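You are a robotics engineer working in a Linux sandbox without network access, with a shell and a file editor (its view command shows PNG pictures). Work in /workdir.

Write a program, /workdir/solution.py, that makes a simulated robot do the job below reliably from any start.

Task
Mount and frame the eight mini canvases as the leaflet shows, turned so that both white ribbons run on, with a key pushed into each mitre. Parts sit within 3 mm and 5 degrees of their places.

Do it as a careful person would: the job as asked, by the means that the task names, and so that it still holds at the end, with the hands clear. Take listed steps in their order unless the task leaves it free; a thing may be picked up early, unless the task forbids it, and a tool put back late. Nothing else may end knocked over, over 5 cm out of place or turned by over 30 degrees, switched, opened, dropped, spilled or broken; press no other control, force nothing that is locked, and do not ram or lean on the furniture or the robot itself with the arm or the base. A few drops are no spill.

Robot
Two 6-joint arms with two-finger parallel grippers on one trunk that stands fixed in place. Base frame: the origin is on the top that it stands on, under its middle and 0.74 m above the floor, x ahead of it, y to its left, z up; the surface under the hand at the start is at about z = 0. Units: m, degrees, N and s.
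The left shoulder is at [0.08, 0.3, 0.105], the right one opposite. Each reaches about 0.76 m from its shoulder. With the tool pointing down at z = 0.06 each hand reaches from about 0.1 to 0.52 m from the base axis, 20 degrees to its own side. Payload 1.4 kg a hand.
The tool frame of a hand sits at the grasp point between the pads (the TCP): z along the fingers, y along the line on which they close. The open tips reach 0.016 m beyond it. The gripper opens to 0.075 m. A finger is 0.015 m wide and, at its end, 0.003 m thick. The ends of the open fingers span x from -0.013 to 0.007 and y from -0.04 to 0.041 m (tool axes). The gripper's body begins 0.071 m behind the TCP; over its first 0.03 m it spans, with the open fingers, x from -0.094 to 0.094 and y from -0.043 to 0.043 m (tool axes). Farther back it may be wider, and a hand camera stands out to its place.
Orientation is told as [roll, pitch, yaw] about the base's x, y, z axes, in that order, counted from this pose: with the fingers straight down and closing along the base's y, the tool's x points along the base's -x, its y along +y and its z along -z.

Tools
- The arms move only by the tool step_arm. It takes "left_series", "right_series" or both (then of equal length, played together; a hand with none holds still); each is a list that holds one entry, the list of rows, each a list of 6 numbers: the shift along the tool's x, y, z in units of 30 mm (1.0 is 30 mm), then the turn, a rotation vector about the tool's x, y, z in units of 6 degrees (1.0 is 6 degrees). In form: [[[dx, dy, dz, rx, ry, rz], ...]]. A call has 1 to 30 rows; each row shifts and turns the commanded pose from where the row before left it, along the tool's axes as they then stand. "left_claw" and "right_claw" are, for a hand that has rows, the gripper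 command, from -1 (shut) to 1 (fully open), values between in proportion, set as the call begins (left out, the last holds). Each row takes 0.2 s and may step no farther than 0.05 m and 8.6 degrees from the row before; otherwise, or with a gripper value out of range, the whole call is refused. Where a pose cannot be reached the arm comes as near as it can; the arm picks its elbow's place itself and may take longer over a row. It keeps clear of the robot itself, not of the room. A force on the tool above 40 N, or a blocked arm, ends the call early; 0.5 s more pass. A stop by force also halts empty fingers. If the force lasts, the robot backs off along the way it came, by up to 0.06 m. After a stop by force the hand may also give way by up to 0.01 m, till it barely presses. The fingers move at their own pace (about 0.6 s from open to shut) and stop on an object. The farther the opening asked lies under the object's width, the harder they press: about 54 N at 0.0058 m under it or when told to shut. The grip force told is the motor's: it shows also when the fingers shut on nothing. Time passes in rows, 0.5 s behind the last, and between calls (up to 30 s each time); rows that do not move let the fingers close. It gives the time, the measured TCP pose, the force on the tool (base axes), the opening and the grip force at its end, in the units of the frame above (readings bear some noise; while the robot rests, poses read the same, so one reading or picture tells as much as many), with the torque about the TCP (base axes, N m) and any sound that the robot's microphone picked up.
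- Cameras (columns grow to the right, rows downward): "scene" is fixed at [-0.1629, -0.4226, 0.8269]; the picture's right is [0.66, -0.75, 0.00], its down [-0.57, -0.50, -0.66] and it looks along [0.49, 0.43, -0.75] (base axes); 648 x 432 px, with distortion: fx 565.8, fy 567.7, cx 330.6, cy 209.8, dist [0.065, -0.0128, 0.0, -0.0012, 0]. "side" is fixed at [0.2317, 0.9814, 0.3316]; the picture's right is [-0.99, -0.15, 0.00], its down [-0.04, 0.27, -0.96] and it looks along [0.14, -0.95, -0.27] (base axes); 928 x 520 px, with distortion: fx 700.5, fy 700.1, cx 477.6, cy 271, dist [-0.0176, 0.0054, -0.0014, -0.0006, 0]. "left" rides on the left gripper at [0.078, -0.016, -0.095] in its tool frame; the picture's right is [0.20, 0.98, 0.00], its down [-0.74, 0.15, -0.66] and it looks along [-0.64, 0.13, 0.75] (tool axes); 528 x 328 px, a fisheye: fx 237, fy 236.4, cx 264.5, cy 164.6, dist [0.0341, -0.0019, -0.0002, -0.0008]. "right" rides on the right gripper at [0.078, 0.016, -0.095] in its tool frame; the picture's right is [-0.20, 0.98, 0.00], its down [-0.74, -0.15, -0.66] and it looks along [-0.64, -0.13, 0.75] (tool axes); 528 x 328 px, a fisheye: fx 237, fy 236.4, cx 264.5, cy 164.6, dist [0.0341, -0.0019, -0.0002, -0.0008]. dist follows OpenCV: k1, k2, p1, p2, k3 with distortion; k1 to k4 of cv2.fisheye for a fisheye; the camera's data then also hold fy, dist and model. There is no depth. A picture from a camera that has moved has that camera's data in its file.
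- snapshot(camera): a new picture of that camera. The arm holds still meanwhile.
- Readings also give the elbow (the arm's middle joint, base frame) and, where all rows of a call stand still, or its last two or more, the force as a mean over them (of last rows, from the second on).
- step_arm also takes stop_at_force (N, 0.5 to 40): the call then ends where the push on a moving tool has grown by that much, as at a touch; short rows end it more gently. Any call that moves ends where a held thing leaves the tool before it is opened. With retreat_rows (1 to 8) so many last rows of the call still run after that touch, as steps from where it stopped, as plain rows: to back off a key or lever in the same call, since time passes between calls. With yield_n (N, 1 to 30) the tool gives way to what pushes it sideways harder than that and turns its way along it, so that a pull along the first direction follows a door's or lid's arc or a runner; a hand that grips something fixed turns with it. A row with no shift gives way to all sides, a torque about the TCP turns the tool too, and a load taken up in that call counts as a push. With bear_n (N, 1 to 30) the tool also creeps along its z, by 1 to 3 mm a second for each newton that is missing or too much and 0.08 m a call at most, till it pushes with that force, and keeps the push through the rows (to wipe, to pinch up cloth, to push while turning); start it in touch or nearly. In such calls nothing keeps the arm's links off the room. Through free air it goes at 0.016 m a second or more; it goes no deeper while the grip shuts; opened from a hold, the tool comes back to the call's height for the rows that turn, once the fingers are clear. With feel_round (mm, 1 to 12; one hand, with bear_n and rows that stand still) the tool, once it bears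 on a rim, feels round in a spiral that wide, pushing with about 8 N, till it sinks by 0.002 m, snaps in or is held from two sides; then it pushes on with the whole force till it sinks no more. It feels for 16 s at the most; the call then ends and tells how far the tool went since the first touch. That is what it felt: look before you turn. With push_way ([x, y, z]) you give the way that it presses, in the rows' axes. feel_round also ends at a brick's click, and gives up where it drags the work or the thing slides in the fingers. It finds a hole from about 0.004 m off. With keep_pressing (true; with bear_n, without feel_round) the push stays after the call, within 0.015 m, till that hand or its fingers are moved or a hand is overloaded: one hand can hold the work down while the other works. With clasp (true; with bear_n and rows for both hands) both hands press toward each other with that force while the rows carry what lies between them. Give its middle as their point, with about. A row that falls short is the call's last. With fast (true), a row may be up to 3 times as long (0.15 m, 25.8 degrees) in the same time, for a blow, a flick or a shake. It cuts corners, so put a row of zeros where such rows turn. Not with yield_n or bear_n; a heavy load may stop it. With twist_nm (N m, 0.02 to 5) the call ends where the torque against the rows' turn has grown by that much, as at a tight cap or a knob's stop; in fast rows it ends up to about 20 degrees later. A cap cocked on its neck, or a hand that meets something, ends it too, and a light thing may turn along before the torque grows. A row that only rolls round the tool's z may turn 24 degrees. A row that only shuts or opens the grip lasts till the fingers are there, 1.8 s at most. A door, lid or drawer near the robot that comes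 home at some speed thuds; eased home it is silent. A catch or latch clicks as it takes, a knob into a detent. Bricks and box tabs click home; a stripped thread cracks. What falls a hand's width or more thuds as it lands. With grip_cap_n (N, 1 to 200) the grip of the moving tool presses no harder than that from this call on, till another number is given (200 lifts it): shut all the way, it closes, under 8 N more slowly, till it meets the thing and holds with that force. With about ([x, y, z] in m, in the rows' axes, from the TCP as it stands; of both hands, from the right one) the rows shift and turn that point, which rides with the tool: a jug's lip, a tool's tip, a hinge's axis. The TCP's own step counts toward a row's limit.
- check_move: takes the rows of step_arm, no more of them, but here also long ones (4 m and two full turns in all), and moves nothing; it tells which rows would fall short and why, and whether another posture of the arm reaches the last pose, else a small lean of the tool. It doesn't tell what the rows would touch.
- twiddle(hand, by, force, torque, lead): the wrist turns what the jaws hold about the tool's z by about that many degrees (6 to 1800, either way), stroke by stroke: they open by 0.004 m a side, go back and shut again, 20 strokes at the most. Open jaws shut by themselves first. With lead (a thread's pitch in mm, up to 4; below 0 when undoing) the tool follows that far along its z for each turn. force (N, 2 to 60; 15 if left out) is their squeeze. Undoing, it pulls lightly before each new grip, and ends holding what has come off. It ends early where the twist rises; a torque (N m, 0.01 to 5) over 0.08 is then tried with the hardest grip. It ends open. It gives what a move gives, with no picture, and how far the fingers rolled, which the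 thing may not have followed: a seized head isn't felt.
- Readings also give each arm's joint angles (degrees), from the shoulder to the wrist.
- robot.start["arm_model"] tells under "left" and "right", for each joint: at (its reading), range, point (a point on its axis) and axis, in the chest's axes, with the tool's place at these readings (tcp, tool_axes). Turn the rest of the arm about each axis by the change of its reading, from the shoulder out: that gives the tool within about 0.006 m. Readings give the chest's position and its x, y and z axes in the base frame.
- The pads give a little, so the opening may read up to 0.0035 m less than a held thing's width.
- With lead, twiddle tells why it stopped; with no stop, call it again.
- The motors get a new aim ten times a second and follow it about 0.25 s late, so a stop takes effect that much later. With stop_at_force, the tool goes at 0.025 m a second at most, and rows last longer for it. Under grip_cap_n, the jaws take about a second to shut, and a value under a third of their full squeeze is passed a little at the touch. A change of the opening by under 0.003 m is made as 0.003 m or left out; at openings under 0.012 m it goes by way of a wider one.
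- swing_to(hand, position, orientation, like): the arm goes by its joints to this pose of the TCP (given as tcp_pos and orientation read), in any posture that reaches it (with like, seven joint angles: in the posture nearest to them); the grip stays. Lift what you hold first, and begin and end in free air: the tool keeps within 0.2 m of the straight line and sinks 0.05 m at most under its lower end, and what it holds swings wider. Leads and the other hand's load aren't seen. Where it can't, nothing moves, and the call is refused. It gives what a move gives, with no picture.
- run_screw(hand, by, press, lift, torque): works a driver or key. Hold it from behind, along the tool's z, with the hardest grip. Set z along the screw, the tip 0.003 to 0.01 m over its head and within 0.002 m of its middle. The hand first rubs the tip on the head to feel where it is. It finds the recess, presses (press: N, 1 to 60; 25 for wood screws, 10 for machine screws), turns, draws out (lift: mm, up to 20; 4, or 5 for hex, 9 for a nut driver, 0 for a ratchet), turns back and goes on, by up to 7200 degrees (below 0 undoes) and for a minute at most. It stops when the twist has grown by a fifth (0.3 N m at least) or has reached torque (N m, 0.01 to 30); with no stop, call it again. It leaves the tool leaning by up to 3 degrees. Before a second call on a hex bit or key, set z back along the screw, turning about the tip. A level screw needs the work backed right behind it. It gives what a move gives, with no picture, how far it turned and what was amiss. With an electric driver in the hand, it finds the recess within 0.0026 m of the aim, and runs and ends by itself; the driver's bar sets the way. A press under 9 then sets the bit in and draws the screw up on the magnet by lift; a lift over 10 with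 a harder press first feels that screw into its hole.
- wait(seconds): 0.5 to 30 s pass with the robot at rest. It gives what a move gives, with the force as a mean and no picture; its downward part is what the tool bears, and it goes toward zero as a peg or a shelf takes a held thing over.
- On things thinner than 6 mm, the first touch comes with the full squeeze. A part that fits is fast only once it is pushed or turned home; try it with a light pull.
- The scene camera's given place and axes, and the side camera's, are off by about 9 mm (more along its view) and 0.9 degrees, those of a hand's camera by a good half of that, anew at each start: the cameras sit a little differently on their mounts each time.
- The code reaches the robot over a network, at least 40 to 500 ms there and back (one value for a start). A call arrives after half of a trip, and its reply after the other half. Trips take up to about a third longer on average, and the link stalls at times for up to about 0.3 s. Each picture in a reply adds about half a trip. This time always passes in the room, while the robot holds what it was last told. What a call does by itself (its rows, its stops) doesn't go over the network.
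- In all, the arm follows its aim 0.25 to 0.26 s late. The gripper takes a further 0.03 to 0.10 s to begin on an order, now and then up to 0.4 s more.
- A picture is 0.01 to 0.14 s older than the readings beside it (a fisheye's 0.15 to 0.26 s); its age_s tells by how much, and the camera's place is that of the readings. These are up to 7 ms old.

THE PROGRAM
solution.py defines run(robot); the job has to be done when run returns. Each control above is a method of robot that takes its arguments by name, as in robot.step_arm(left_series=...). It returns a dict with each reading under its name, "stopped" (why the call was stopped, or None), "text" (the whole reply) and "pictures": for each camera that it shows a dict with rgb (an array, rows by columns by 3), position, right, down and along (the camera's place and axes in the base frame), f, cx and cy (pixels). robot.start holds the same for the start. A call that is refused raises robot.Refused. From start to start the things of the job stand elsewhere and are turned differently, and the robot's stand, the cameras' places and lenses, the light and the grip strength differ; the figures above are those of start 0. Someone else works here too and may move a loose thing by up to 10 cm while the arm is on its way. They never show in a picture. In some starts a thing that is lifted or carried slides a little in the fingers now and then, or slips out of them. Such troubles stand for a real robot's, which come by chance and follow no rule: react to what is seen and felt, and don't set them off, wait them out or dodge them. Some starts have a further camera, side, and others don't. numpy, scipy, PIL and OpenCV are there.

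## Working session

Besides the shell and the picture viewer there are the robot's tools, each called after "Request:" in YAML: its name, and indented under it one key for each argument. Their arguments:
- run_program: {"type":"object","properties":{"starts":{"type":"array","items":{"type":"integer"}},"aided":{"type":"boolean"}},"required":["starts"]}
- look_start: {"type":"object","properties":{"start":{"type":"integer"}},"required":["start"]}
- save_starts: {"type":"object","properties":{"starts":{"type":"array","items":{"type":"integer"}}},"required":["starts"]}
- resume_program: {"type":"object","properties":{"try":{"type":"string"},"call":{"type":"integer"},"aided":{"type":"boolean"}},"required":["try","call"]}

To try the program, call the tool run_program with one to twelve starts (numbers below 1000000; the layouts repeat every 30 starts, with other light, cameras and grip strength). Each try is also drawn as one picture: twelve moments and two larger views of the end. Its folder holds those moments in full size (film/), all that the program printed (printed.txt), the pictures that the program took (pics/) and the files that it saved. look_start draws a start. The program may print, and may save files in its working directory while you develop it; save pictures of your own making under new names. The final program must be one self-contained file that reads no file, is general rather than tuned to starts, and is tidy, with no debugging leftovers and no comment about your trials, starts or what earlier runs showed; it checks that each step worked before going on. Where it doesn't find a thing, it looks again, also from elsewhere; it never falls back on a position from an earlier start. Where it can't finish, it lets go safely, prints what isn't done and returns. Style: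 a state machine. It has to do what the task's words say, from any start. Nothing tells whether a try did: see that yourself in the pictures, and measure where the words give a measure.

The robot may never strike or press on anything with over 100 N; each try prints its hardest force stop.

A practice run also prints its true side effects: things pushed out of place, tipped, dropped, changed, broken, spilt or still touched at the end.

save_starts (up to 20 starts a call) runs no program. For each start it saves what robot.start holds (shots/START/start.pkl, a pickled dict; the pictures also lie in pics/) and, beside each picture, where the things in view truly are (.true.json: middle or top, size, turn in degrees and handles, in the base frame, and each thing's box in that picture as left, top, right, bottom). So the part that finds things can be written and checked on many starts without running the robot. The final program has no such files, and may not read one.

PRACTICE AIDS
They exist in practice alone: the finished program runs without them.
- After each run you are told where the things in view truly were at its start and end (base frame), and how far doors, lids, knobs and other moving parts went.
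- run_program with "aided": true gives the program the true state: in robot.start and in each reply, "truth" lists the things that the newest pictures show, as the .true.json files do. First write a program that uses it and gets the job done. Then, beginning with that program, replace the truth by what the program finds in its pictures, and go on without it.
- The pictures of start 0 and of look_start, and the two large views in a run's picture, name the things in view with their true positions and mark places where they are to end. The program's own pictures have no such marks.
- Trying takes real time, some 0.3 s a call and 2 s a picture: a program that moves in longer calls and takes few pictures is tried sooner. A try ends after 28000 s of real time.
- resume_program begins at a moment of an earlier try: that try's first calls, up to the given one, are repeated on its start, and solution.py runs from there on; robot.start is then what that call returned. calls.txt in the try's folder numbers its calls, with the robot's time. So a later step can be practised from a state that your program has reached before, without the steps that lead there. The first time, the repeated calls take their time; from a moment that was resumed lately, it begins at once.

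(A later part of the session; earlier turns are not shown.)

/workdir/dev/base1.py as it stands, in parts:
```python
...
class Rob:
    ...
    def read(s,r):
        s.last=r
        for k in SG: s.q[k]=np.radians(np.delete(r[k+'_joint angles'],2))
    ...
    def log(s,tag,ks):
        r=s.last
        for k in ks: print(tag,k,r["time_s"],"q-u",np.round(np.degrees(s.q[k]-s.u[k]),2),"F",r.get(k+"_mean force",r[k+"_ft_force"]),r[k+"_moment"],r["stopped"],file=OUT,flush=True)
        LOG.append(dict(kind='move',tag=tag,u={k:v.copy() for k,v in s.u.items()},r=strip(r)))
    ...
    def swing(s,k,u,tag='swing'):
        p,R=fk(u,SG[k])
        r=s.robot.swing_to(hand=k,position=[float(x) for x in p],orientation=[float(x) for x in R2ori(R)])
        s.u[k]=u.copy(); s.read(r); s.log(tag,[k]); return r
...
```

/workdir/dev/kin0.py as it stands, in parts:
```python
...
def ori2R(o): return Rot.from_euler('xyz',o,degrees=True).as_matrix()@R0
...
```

View /workdir/v/a.png

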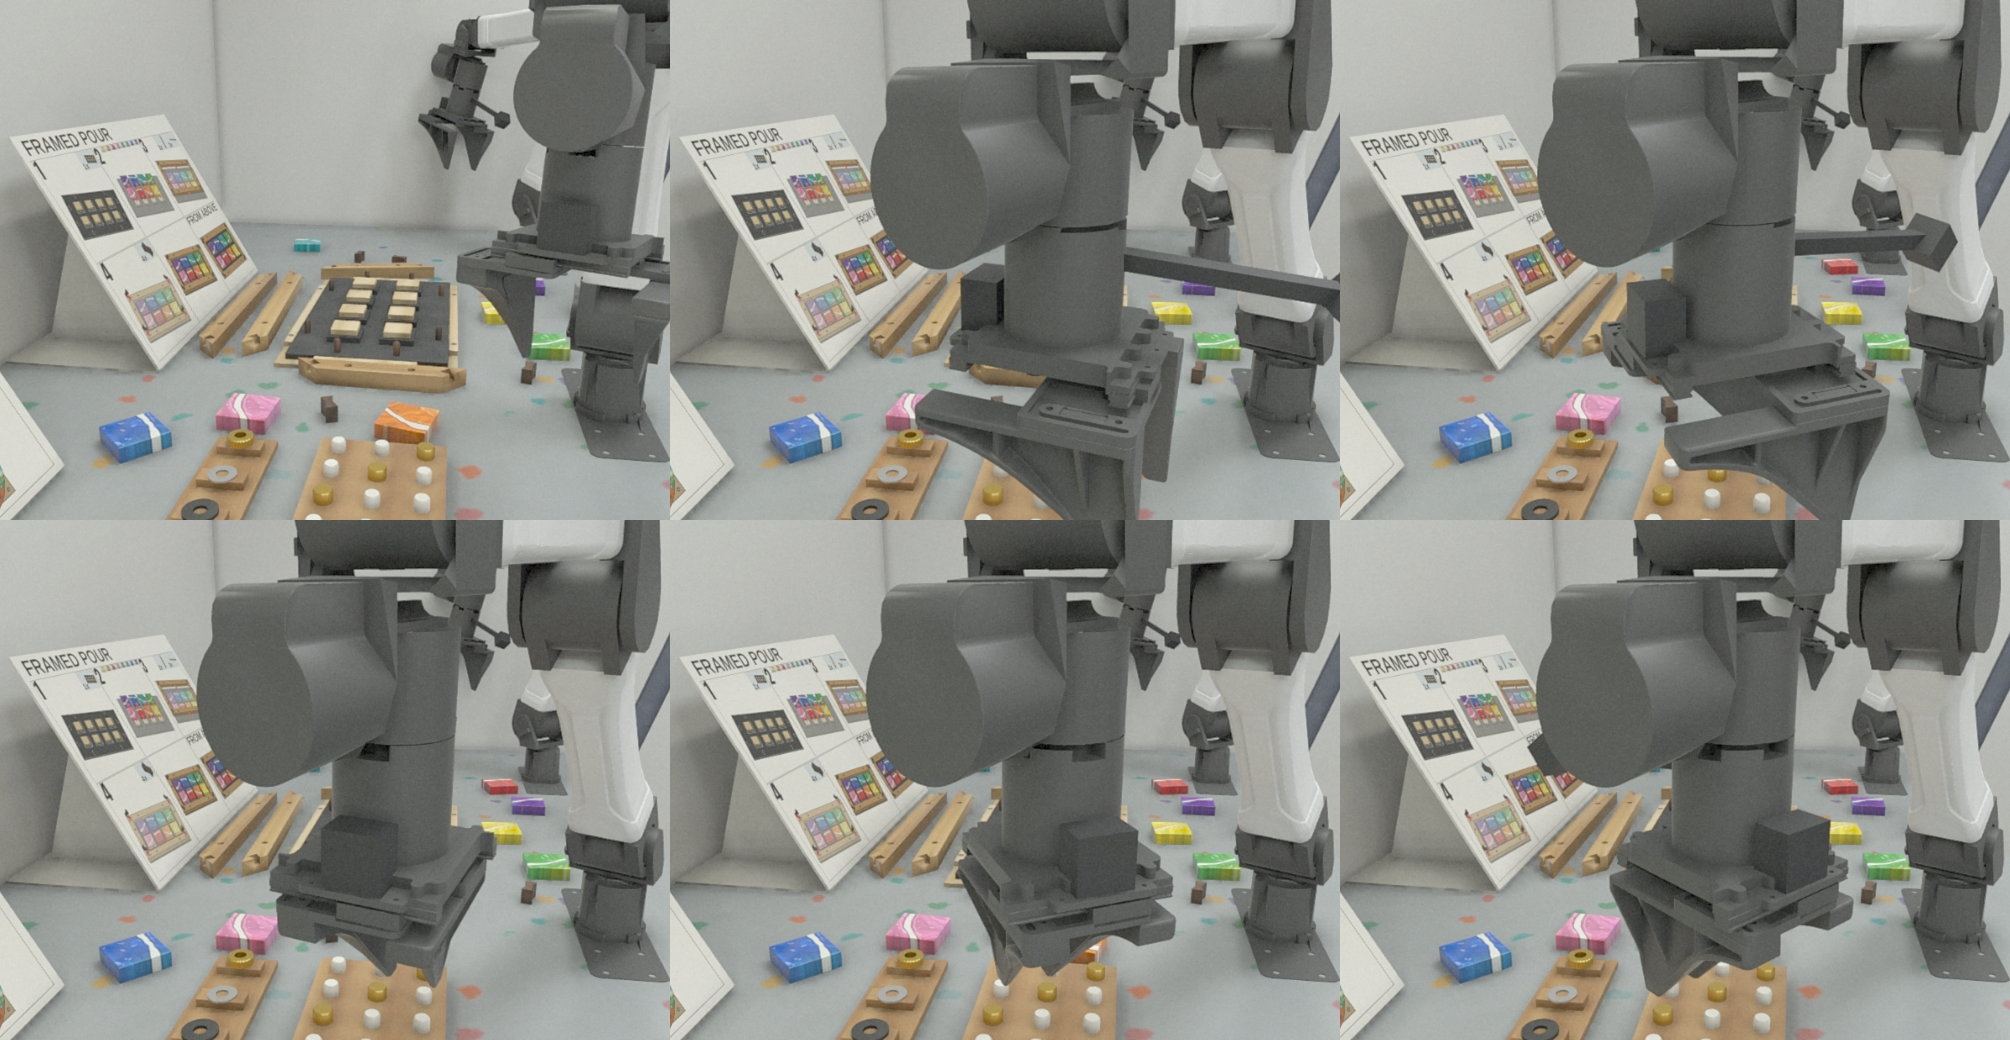

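```bash
mkdir -p /workdir/src; cd /workdir; cat > src/a_geometry.py <<'E'
import itertools

import cv2
import numpy as np
from scipy.spatial import ConvexHull
from scipy.spatial.transform import Rotation

MM = 1e-3
DEG = np.pi / 180


# --------------------------------------------------------------------------------------
# Rigid motions (4 x 4 matrices)
# --------------------------------------------------------------------------------------

def pose(position=(0, 0, 0), rotation=None):
    T = np.eye(4)
    T[:3, 3] = position
    if rotation is not None:
        T[:3, :3] = rotation
    return T


def turn(axis, angle):
    """A turn about the x (0), y (1) or z (2) axis."""
    T = np.eye(4)
    i, j = (axis + 1) % 3, (axis + 2) % 3
    T[i, i] = T[j, j] = np.cos(angle)
    T[j, i] = np.sin(angle)
    T[i, j] = -T[j, i]
    return T


def shift(x=0.0, y=0.0, z=0.0):
    return pose((x, y, z))


def flat(x, y, yaw, z=0.0):
    """A level pose."""
    return shift(x, y, z) @ turn(2, yaw)


def inv(T):
    return pose(-T[:3, :3].T @ T[:3, 3], T[:3, :3].T)


def apply(T, points):
    return np.asarray(points) @ T[:3, :3].T + T[:3, 3]


def from_vector(v):
    """A pose from a shift and a rotation vector."""
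    return pose(v[:3], cv2.Rodrigues(np.array(v[3:6], float))[0])


def to_vector(T):
    return np.r_[T[:3, 3], Rotation.from_matrix(T[:3, :3]).as_rotvec()]


def yaw_of(T):
    return np.arctan2(T[1, 0] - T[0, 1], T[0, 0] + T[1, 1])


def tilt_of(T):
    return np.arccos(np.clip(T[2, 2], -1, 1))


def wrap(angle, period=2 * np.pi):
    return (angle + period / 2) % period - period / 2


def unit(v):
    return v / (np.linalg.norm(v, axis=-1, keepdims=True) + 1e-12)


def cross_matrix(v):
    return np.array([[0, -v[2], v[1]], [v[2], 0, -v[0]], [-v[1], v[0], 0]])


def carry_over(T):
    """Takes a small motion, told in the frame T, to the frame that T is given in."""
    A = np.zeros((6, 6))
    A[:3, :3] = A[3:, 3:] = T[:3, :3]
    A[:3, 3:] = cross_matrix(T[:3, 3]) @ T[:3, :3]
    return A


def spread(shifts_mm, turns_deg):
    """The covariance of a small motion with these standard deviations."""
    return np.diag(np.r_[np.broadcast_to(shifts_mm, 3) * MM, np.broadcast_to(turns_deg, 3) * DEG] ** 2)


def orthonormal(M):
    U, _, Vt = np.linalg.svd(M)
    return U @ Vt


E
cat > src/c_vision.py <<'E'
# --------------------------------------------------------------------------------------
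# Pictures, and fitting solid models to their edges
# --------------------------------------------------------------------------------------

class Picture:
    """One picture with its lens. `pose` is where the camera is taken to be."""

    def __init__(self, data):
        self.rgb = np.asarray(data["rgb"], np.float32)
        axes = np.array([data["right"], data["down"], data["along"]], float).T
        self.pose = pose(data["position"], orthonormal(axes))
        self.focal = np.array([data["f"], data.get("fy", data["f"])], float)
        self.centre = np.array([data["cx"], data["cy"]], float)
        self.dist = np.array(data.get("dist", np.zeros(5)), float)
        self.fisheye = data.get("model") == "fisheye"
        self.size = np.array(self.rgb.shape[1::-1])
        self.slopes = {}

    def project(self, points):
        """Pixels of points in the camera's axes."""
        x, y, z, k = points[..., 0], points[..., 1], points[..., 2], self.dist
        if self.fisheye:
            r = np.hypot(x, y) + 1e-12
            t = np.arctan2(r, z)
            s = np.minimum(t * t, 2.5)
            m = t * (1 + s * (k[0] + s * (k[1] + s * (k[2] + s * k[3])))) / r
            return np.stack([x * m, y * m], -1) * self.focal + self.centre
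        z = np.maximum(z, 1e-6)
        x, y = np.clip(x / z, -1.8, 1.8), np.clip(y / z, -1.8, 1.8)
        s = x * x + y * y
        m = 1 + np.minimum(s, 2) * (k[0] + np.minimum(s, 2) * (k[1] + s * k[4]))
        u = x * m + 2 * k[2] * x * y + k[3] * (s + 2 * x * x)
        v = y * m + 2 * k[3] * x * y + k[2] * (s + 2 * y * y)
        return np.stack([u, v], -1) * self.focal + self.centre

    def rays(self, pixels):
        """Unit rays, in the camera's axes, through pixels."""
        n, k = (np.asarray(pixels, float) - self.centre) / self.focal, self.dist
        if self.fisheye:
            t = r = np.linalg.norm(n, axis=-1, keepdims=True) + 1e-12
            for _ in range(4):
                s = np.minimum(t * t, 2.5)
                t = r / (1 + s * (k[0] + s * (k[1] + s * (k[2] + s * k[3]))))
            return np.concatenate([n * np.sin(t) / r, np.cos(t)], -1)
        rays = np.concatenate([n, np.ones_like(n[..., :1])], -1)
        for _ in range(6):
            rays[..., :2] -= (self.project(rays) - self.centre) / self.focal - n
        return unit(rays)

    def pixels(self, points):
        """Pixels of points in the base frame."""
        return self.project(apply(inv(self.pose), points))

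    def inside(self, pixels, margin=3):
        ok = ((pixels >= margin) & (pixels <= self.size - 1 - margin)).all(-1)
        if self.fisheye:
            ok &= np.linalg.norm(pixels - self.centre, axis=-1) < self.size[0] / 2 - 6 - margin
        return ok

    def sample(self, pixels, image=None):
        """Colours at an array (rows, columns, 2) of pixels."""
        pixels = pixels.astype(np.float32)
        return cv2.remap(self.rgb if image is None else image, pixels[..., 0], pixels[..., 1],
                         cv2.INTER_LINEAR, borderMode=cv2.BORDER_REPLICATE)

    def slope(self, blur):
        """The colours' gradients along columns and rows."""
        if blur not in self.slopes:
            soft = cv2.GaussianBlur(self.rgb, (0, 0), blur)
            self.slopes[blur] = [cv2.Sobel(soft, -1, a, 1 - a, ksize=1) * (1.25 * blur) for a in (1, 0)]
        return self.slopes[blur]


class Convex:
    """A convex solid of one material."""

    def __init__(self, corners, material):
        self.corners = np.array(corners, float)
        planes = np.unique(ConvexHull(self.corners).equations.round(7), axis=0)
        self.normals, self.offsets = planes[:, :3], planes[:, 3]
        self.middle = (self.corners.min(0) + self.corners.max(0)) / 2
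        self.radius = np.linalg.norm(self.corners - self.middle, axis=1).max()
        self.material = material

    def hit(self, origin, rays):
        """Which rays meet the solid, how far away, and the normals there."""
        to_middle = self.middle - origin
        gap = to_middle @ to_middle - self.radius ** 2
        near = np.flatnonzero(rays @ to_middle > np.sqrt(gap)) if gap > 0 else np.arange(len(rays))
        rate = rays[near] @ self.normals.T
        depth = -(self.normals @ origin + self.offsets) / np.where(rate == 0, 1e-12, rate)
        entering = np.where(rate < 0, depth, -np.inf)
        enter, leave = entering.max(1), np.where(rate < 0, np.inf, depth).min(1)
        met = (enter < leave) & (enter > 0)
        return near[met], enter[met], self.normals[entering[met].argmax(1)]


class Shape:
    """Convex solids, and points with directions along the edges that pictures can show."""

    def __init__(self):
        self.solids = []
        self.points = np.zeros((0, 3))
        self.tangents = np.zeros((0, 3))

    def solid(self, corners, material):
        self.solids.append(Convex(corners, material))

    def edge(self, a, b, spacing):
        a, b = np.array(a, float), np.array(b, float)
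        n = max(1, int(round(np.linalg.norm(b - a) / spacing)))
        self.points = np.vstack([self.points, a + np.outer((np.arange(n) + 1) / (n + 1), b - a)])
        self.tangents = np.vstack([self.tangents, np.tile(unit(b - a), (n, 1))])

    def ring(self, outline, z, spacing):
        for a, b in zip(outline, np.roll(outline, -1, 0)):
            self.edge((*a, z), (*b, z), spacing)

    def prism(self, outline, bottom, top, material, spacing=None):
        """An upright prism; with a spacing, its edges are looked for."""
        self.solid([(*c, z) for c in outline for z in (bottom, top)], material)
        if spacing:
            self.ring(outline, bottom, spacing)
            self.ring(outline, top, spacing)
            for corner in outline:
                self.edge((*corner, bottom), (*corner, top), spacing)


def rectangle(half_x, half_y, x=0.0, y=0.0):
    return np.array([(1, 1), (-1, 1), (-1, -1), (1, -1)]) * (half_x, half_y) + (x, y)


def circle(radius, x=0.0, y=0.0, corners=12):
    a = np.arange(corners) * 2 * np.pi / corners
    return np.stack([x + radius * np.cos(a), y + radius * np.sin(a)], 1)


def look_along(camera, rays, things):
    """Casts rays (camera's axes) at (shape, pose) things on the table. Gives depths and colours."""
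    rays = rays @ camera[:3, :3].T
    depth = np.where(rays[:, 2] < -0.02, -camera[2, 3] / np.minimum(rays[:, 2], -0.02), 9.0)
    colours = np.tile(np.array(MATERIALS["table"][0], np.float32), (len(rays), 1))
    for shape, T in things:
        origin, local = apply(inv(T), camera[:3, 3]), rays @ T[:3, :3]
        for solid in shape.solids:
            index, far, normals = solid.hit(origin, local)
            nearer = far < np.where(colours[index, 0] == MATERIALS["table"][0][0], 9.0, depth[index])
            up = np.clip(normals[nearer] @ T[2, :3], 0, 1)[:, None] ** 2
            top, side = MATERIALS[solid.material]
            depth[index[nearer]] = far[nearer]
            colours[index[nearer]] = up * top + (1 - up) * side
    return depth, colours


PROFILE = np.arange(-3.25, 3.3, 0.5)


class Outline:
    """The edges of a shape that should show in a picture, each with its step in colour."""

    def __init__(self, picture, shape, T, others):
        seen = inv(picture.pose) @ T
        points, tangents = apply(seen, shape.points), shape.tangents @ seen[:3, :3].T
        pixels = picture.project(points)
        along = picture.project(points + 1e-4 * tangents) - pixels
        things = [(shape, T)] + list(others)
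        length = np.linalg.norm(along, axis=1) / 1e-4 * np.linalg.norm(points, axis=1)
        keep = np.flatnonzero(picture.inside(pixels) & (length > 0.25 * picture.focal[0]))
        depth, _ = look_along(picture.pose, unit(points[keep]), things)
        on_table = apply(T, shape.points[keep])[:, 2] < 0.02
        _, colours = look_along(picture.pose, unit(points[keep]), things)
        on_table &= colours[:, 0] == MATERIALS["table"][0][0]
        keep = keep[(depth > np.linalg.norm(points[keep], axis=1) - 0.6 * MM) | on_table]
        normals = unit(along[keep])[:, ::-1] * (1, -1)
        across = pixels[keep, None] + PROFILE[:, None] * normals[:, None]
        _, colours = look_along(picture.pose, picture.rays(across.reshape(-1, 2)), things)
        colours = colours.reshape(len(keep), len(PROFILE), 3)
        middle = len(PROFILE) // 2
        step = colours[:, middle] - colours[:, middle - 1]
        contrast = np.linalg.norm(step, axis=1)
        hue = unit(step + CHROMA * (step - step.mean(1, keepdims=True)))
        steps = np.einsum("npc,nc->np", np.diff(colours, axis=1), hue)
        places = PROFILE[1:] - 0.25
        fine = np.linspace(-2, 2, 41)
        blurred = steps @ np.exp(-0.5 * ((places[:, None] - fine) / 1.15) ** 2)
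        bias = fine[blurred.argmax(1)]
        good = (contrast > 12) & (abs(bias) < 1.5) & (blurred.max(1) > 10)
        self.points, self.pixels = shape.points[keep][good], pixels[keep][good]
        self.normals, self.hue, self.bias = normals[good], hue[good], bias[good]
        self.strength = blurred.max(1)[good]
        self.noise = 0.35 + 0.6 * abs(self.bias) + 6 / self.strength

    def scores(self, picture, pixels, blur):
        """How well the picture shows the edges at (trials, edges, 2) pixels, from 0 to 1."""
        dx, dy = (picture.sample(pixels, g) for g in picture.slope(blur))
        step = np.einsum("tnc,nc->tn", dx * self.normals[:, :1] + dy * self.normals[:, 1:], self.hue)
        return np.clip(step / (0.6 * self.strength + 5), -0.3, 1).mean(1)

    def search(self, picture, pixels, reach):
        """The offsets of the best edge near each pixel, and how strong these edges are."""
        offsets = np.arange(-reach - 2, reach + 2.1, 0.5)
        across = pixels[:, None] + offsets[:, None] * self.normals[:, None]
        aside = self.normals[:, None, ::-1] * (1, -1)
        colours = sum(picture.sample(across + s * aside) for s in (-1, 0, 1)) / 3
        values = np.einsum("npc,nc->np", colours, self.hue)
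        rise = (values[:, 3:] + values[:, 2:-1] - values[:, 1:-2] - values[:, :-3]) * 1.3
        places = offsets[1:-2] + 0.25
        left, mid, right = rise[:, :-2], rise[:, 1:-1], rise[:, 2:]
        worth = np.minimum(mid / self.strength[:, None], 0.8)
        worth *= np.exp(-0.5 * ((places[1:-1] - self.bias[:, None]) / reach) ** 2)
        worth[(mid < left) | (mid < right)] = -1
        rows, best = np.arange(len(pixels)), worth.argmax(1)
        left, mid, right = left[rows, best], mid[rows, best], right[rows, best]
        fraction = np.clip((left - right) / np.minimum(left - 2 * mid + right, -1e-6), -1, 1)
        found = (worth[rows, best] > 0) & (mid > np.maximum(5, 0.2 * self.strength))
        return places[1:-1][best] + 0.25 * fraction - self.bias, found


class Fit:
    """A shape's pose, refined from a guess with a covariance (in the shape's own axes)."""

    def __init__(self, picture, shape, guess, covariance, others=(), start=None, reaches=(4, 2.5, 1.5, 1.5)):
        self.pose = guess if start is None else start
        self.share, self.count, self.information = 0.0, 0, np.zeros((6, 6))
        prior = np.linalg.inv(covariance)
        for reach in reaches:
            self.outline = outline = Outline(picture, shape, self.pose, others)
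            if len(outline.points) < 6:
                break
            offsets, found = outline.search(picture, outline.pixels, reach)
            targets = np.einsum("nc,nc->n", outline.pixels, outline.normals) + offsets
            for scale in (reach, reach / 1.5, reach / 2):
                misses, slopes = self.misses(picture, outline, targets)
                weights = found / outline.noise ** 2 / (1 + (misses / (0.5 * scale)) ** 2) ** 2
                self.information = 0.5 * slopes.T @ (slopes * weights[:, None])
                pull = 0.5 * slopes.T @ (weights * misses) - prior @ to_vector(inv(guess) @ self.pose)
                self.pose = self.pose @ from_vector(np.linalg.solve(self.information + prior, pull))
            self.errors = np.where(found, self.misses(picture, outline, targets)[0], 9.0)
            self.count = int((abs(self.errors) < 0.9).sum())
            self.share = self.count / len(found)
        self.covariance = np.linalg.inv(self.information + prior)

    def misses(self, picture, outline, targets):
        seen = inv(picture.pose) @ self.pose
        points = apply(seen, outline.points)
        moved = points + 1e-5 * np.vstack([np.zeros(3), seen[:3, :3].T])[:, None]
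        places = np.einsum("knc,nc->kn", picture.project(moved), outline.normals)
        slopes = (places[1:] - places[0]).T / 1e-5
        return targets - places[0], np.hstack([slopes, np.cross(outline.points, slopes)])


E
cat > dev/vis.py <<'E'
import pickle,sys
def load(*names,**over):
    g={'__name__':'m'}
    for n in names: exec(compile(open(f'/workdir/src/{n}.py').read(),n,'exec'),g)
    return g
import cv2,numpy as np
def draw(pic,fits,scale=3,crop=None,gamma=.7):
    im=(255*(np.clip(pic.rgb,0,255)/255)**gamma).astype(np.uint8)
    im=cv2.resize(im,None,fx=scale,fy=scale,interpolation=cv2.INTER_CUBIC)
    for f in fits:
        o=getattr(f,'outline',f); px=o.pixels
        if hasattr(f,'pose'): px=pic.pixels(o.points@f.pose[:3,:3].T+f.pose[:3,3])
        er=getattr(f,'errors',np.zeros(len(px)))
        if len(er)!=len(px): er=np.zeros(len(px))+9
        for p,e in zip(px,er):
            cv2.circle(im,tuple(int(v) for v in np.round(((p+.5)*scale-.5)*16)),20,(0,255,0) if abs(e)<.9 else (255,0,0),-1,cv2.LINE_AA,4)
    if crop: im=im[max(0,int(crop[1]*scale)):int(crop[3]*scale),max(0,int(crop[0]*scale)):int(crop[2]*scale)]
    return np.ascontiguousarray(im[...,::-1])
def tile(ims,n,fn):
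    h=max(i.shape[0] for i in ims); w=max(i.shape[1] for i in ims)
    ims=[cv2.copyMakeBorder(i,0,h-i.shape[0],0,w-i.shape[1],0) for i in ims]
    while len(ims)%n: ims.append(ims[0]*0)
    cv2.imwrite(fn,np.vstack([np.hstack(ims[i:i+n]) for i in range(0,len(ims),n)]))
E
python3 - <<'E'
import pickle,cv2,numpy as np
ims=[]
L=pickle.load(open('runs/006_start12/log.pkl','rb'))
S=[e for e in L if e['tag']=='claw' and e['kind']=='snap' and e['cam']=='right']
for e in (S[0],S[2],S[4]):
    print(e['prev']['right_grip_width'])
    im=e['r']['pictures']['right']['rgb'][90:,60:500]; im=(255*(im/255.)**.5).astype(np.uint8); im=cv2.resize(im,None,fx=3,fy=3,interpolation=cv2.INTER_CUBIC)
    ims.append(im)
cv2.imwrite('v/a.png',np.vstack(ims[::2])[...,::-1])
E
```

```text
0.075
0.025
0.0
```

View /workdir/v/a.png

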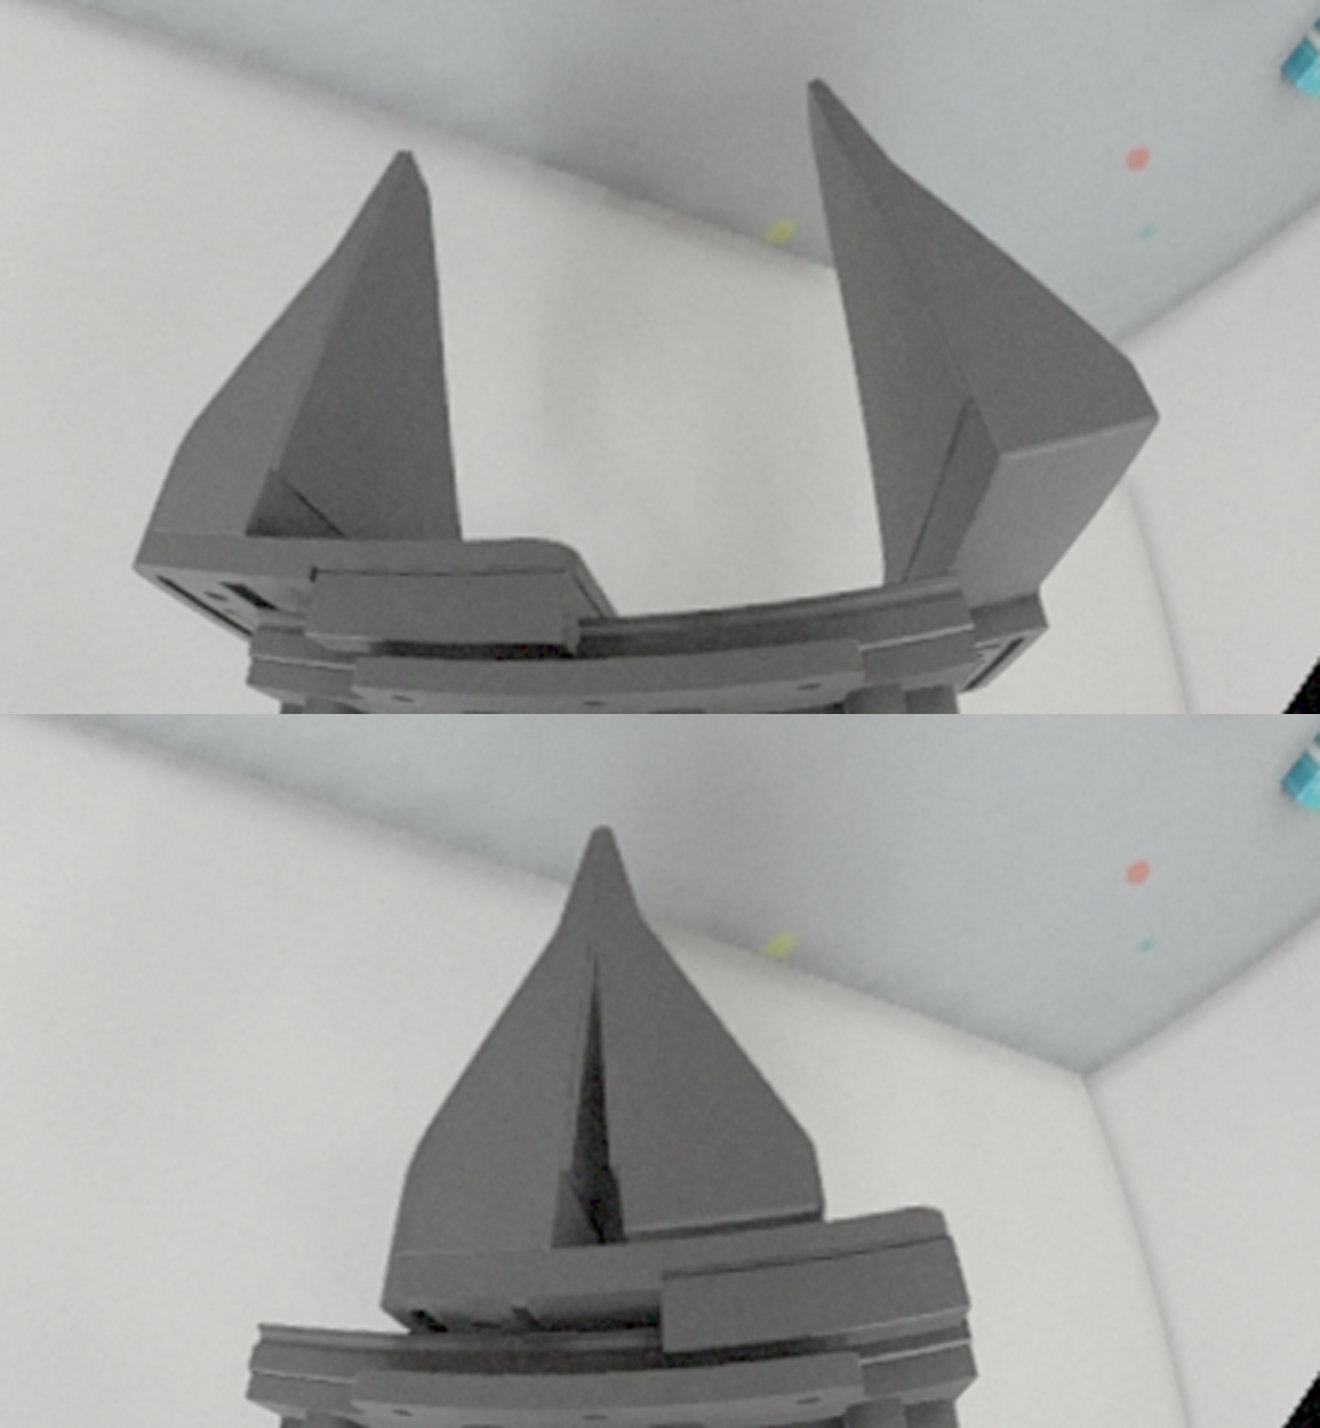

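```bash
cd /workdir; cat > dev/t5.py <<'E'
import sys; sys.path.insert(0,'dev')
from vis import *; from kin0 import ori2R
globals().update(load('a_geometry','c_vision'))
np.set_printoptions(suppress=True,linewidth=200,precision=2)
M=[]
for s in range(30):
    d=pickle.load(open(f'shots/{s}/start.pkl','rb'))
    M.append([inv(pose(d[k+'_tcp_pos'],ori2R(d[k+'_orientation'])))@Picture(d['pictures'][k]).pose for k in('left','right')])
M=np.array(M); np.set_printoptions(precision=5); print(M.mean(0)); print(M.std(0).max())
np.set_printoptions(precision=1)
C=M.mean(0)[1]; pic=Picture(d['pictures']['right'])
def tri(a,b,sg):
    ra,rb=[C[:3,:3]@pic.rays((np.array(v)+.5)/3-.5+(60,90)) for v in(a,b)]
    oa,ob=C[:3,3]-[0,sg*.0375,0],C[:3,3]
    t=np.linalg.lstsq(np.stack([ra,-rb],1),ob-oa,rcond=None)[0]
    return (oa+t[0]*ra)*1e3,(ob+t[1]*rb)*1e3
for n,a,b,sg in [('tip-',(405,152),(597,114),-1),('kink-',(335,255),(557,222),-1),('sh-',(183,440),(415,435),-1),('base-',(150,535),(397,540),-1),('cor-',(135,567),(382,592),-1),('basein-',(247,533),(555,533),-1),
   ('tip+',(816,80),(607,113),1),('kink+',(893,162),(641,200),1),('sh+',(1130,360),(813,428),1),('base+',(1158,418),(823,490),1),('basein+',(1003,458),(625,520),1)]: print(n,*tri(a,b,sg))
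for n,a,y in [('bt-',(428,190),-.0375),('be-',(462,540),-.0375),('bm-',(445,380),-.0375),('bt+',(808,115),.0375),('be+',(885,582),.0375)]:
    r=C[:3,:3]@pic.rays((np.array(a)+.5)/3-.5+(60,90)); print(n,(C[:3,3]+r*(y-C[1,3])/r[1])*1e3)
E
python3 dev/t5.py
```

```text
[[[ 0.20252 -0.73849 -0.64313  0.078  ]
  [ 0.97928  0.15287  0.13284 -0.01607]
  [ 0.00021 -0.65671  0.75414 -0.09554]
  [ 0.       0.       0.       1.     ]]

 [[-0.20337 -0.7384  -0.64296  0.07781]
  [ 0.9791  -0.15327 -0.13366  0.01614]
  [ 0.00015 -0.65671  0.75414 -0.09504]
  [ 0.       0.       0.       1.     ]]]
0.0011148214941322046
tip- [11.8 -0.7 12.9] [12.  -0.7 13.1]
kink- [ 12.8  -6.1 -15.5] [ 12.5  -6.1 -15.8]
sh- [ 12.6 -21.8 -50.3] [ 12.3 -21.8 -50.8]
base- [ 12.6 -21.2 -65.4] [ 12.9 -21.2 -64.9]
cor- [ 12.2 -22.4 -70. ] [ 11.9 -22.4 -70.7]
basein- [ 14.5  -3.  -65.1] [ 14.3  -3.  -65.4]
tip+ [12.1  1.1 12.5] [12.2  1.1 12.6]
kink+ [ 12.9   6.6 -14.6] [ 13.1   6.6 -14.5]
sh+ [ 13.   23.7 -55.7] [ 12.9  23.7 -56. ]
base+ [ 13.   23.4 -63.6] [ 13.1  23.4 -63.4]
basein+ [ 14.5   4.  -64.4] [ 14.4   4.  -64.6]
bt- [  1.7 -37.5  13.6]
be- [-39.7 -37.5 -40.8]
bm- [-21.8 -37.5 -15.7]
bt+ [ 2.6 37.5 15.9]
be+ [-43.9  37.5 -55.2]
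```

```bash
cd /workdir && ls -la . dev src runs v | head -150
```

```text
.:
total 56
drwxr-xr-x  9 agent agent 4096 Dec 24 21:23 .
drwxr-xr-x 22 root  root  4096 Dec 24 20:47 ..
drwxr-xr-x  2 agent agent 4096 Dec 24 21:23 dev
drwxr-xr-x  2 agent agent 4096 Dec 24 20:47 pics
drwxr-xr-x 14 agent agent 4096 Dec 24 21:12 runs
drwxr-xr-x 32 agent agent 4096 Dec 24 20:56 shots
-rw-r--r--  1 agent agent 9077 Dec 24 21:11 solution.py
drwxr-xr-x  2 agent agent 4096 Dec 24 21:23 src
drwxr-xr-x  3 agent agent 4096 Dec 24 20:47 start0
-rw-r--r--  1 agent agent  604 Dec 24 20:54 truth_tab.py
drwxr-xr-x  2 agent agent 4096 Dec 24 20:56 v

dev:
total 60
drwxr-xr-x 2 agent agent 4096 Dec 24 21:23 .
drwxr-xr-x 9 agent agent 4096 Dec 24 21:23 ..
-rw-r--r-- 1 agent agent 2251 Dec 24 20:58 base0.py
-rw-r--r-- 1 agent agent 2379 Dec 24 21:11 base1.py
-rw-r--r-- 1 agent agent 1362 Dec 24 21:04 boards.pkl
-rw-r--r-- 1 agent agent 3426 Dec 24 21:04 kin0.py
-rw-r--r-- 1 agent agent  759 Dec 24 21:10 layouts.py
-rw-r--r-- 1 agent agent 1295 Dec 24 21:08 plot.py
-rw-r--r-- 1 agent agent  996 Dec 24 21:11 rough.py
-rw-r--r-- 1 agent agent  942 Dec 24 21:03 t1.py
-rw-r--r-- 1 agent agent 1475 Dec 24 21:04 t2.py
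-rw-r--r-- 1 agent agent  551 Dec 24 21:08 t3.py
-rw-r--r-- 1 agent agent  635 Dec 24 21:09 t4.py
-rw-r--r-- 1 agent agent 1446 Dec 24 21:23 t5.py
-rw-r--r-- 1 agent agent 1238 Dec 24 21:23 vis.py

runs:
total 56
drwxr-xr-x 14 agent agent 4096 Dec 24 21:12 .
drwxr-xr-x  9 agent agent 4096 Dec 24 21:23 ..
drwxr-xr-x  3 agent agent 4096 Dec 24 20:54 002_start7
drwxr-xr-x  4 agent agent 4096 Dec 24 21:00 004_start0
drwxr-xr-x  4 agent agent 4096 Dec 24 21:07 005_start0
drwxr-xr-x  4 agent agent 4096 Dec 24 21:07 005_start12
drwxr-xr-x  4 agent agent 4096 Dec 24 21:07 005_start15
drwxr-xr-x  4 agent agent 4096 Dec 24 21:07 005_start27
drwxr-xr-x  4 agent agent 4096 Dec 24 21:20 006_start0
drwxr-xr-x  4 agent agent 4096 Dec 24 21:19 006_start1
drwxr-xr-x  4 agent agent 4096 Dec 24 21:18 006_start12
drwxr-xr-x  4 agent agent 4096 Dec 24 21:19 006_start15
drwxr-xr-x  4 agent agent 4096 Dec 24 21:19 006_start25
drwxr-xr-x  4 agent agent 4096 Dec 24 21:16 006_start29

src:
total 28
drwxr-xr-x 2 agent agent  4096 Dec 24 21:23 .
drwxr-xr-x 9 agent agent  4096 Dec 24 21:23 ..
-rw-r--r-- 1 agent agent  2245 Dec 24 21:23 a_geometry.py
-rw-r--r-- 1 agent agent 12820 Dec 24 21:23 c_vision.py

v:
total 16772
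drwxr-xr-x 2 agent agent    4096 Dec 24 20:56 .
drwxr-xr-x 9 agent agent    4096 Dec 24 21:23 ..
-rw-r--r-- 1 agent agent 1381398 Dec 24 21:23 a.png
-rw-r--r-- 1 agent agent 2429299 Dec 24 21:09 b.png
-rw-r--r-- 1 agent agent 2740273 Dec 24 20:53 m0.png
-rw-r--r-- 1 agent agent 2726006 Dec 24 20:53 m12.png
-rw-r--r-- 1 agent agent 2583285 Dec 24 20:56 m18.png
-rw-r--r-- 1 agent agent 2633439 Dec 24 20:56 m24.png
-rw-r--r-- 1 agent agent 2656070 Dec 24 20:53 m6.png
```

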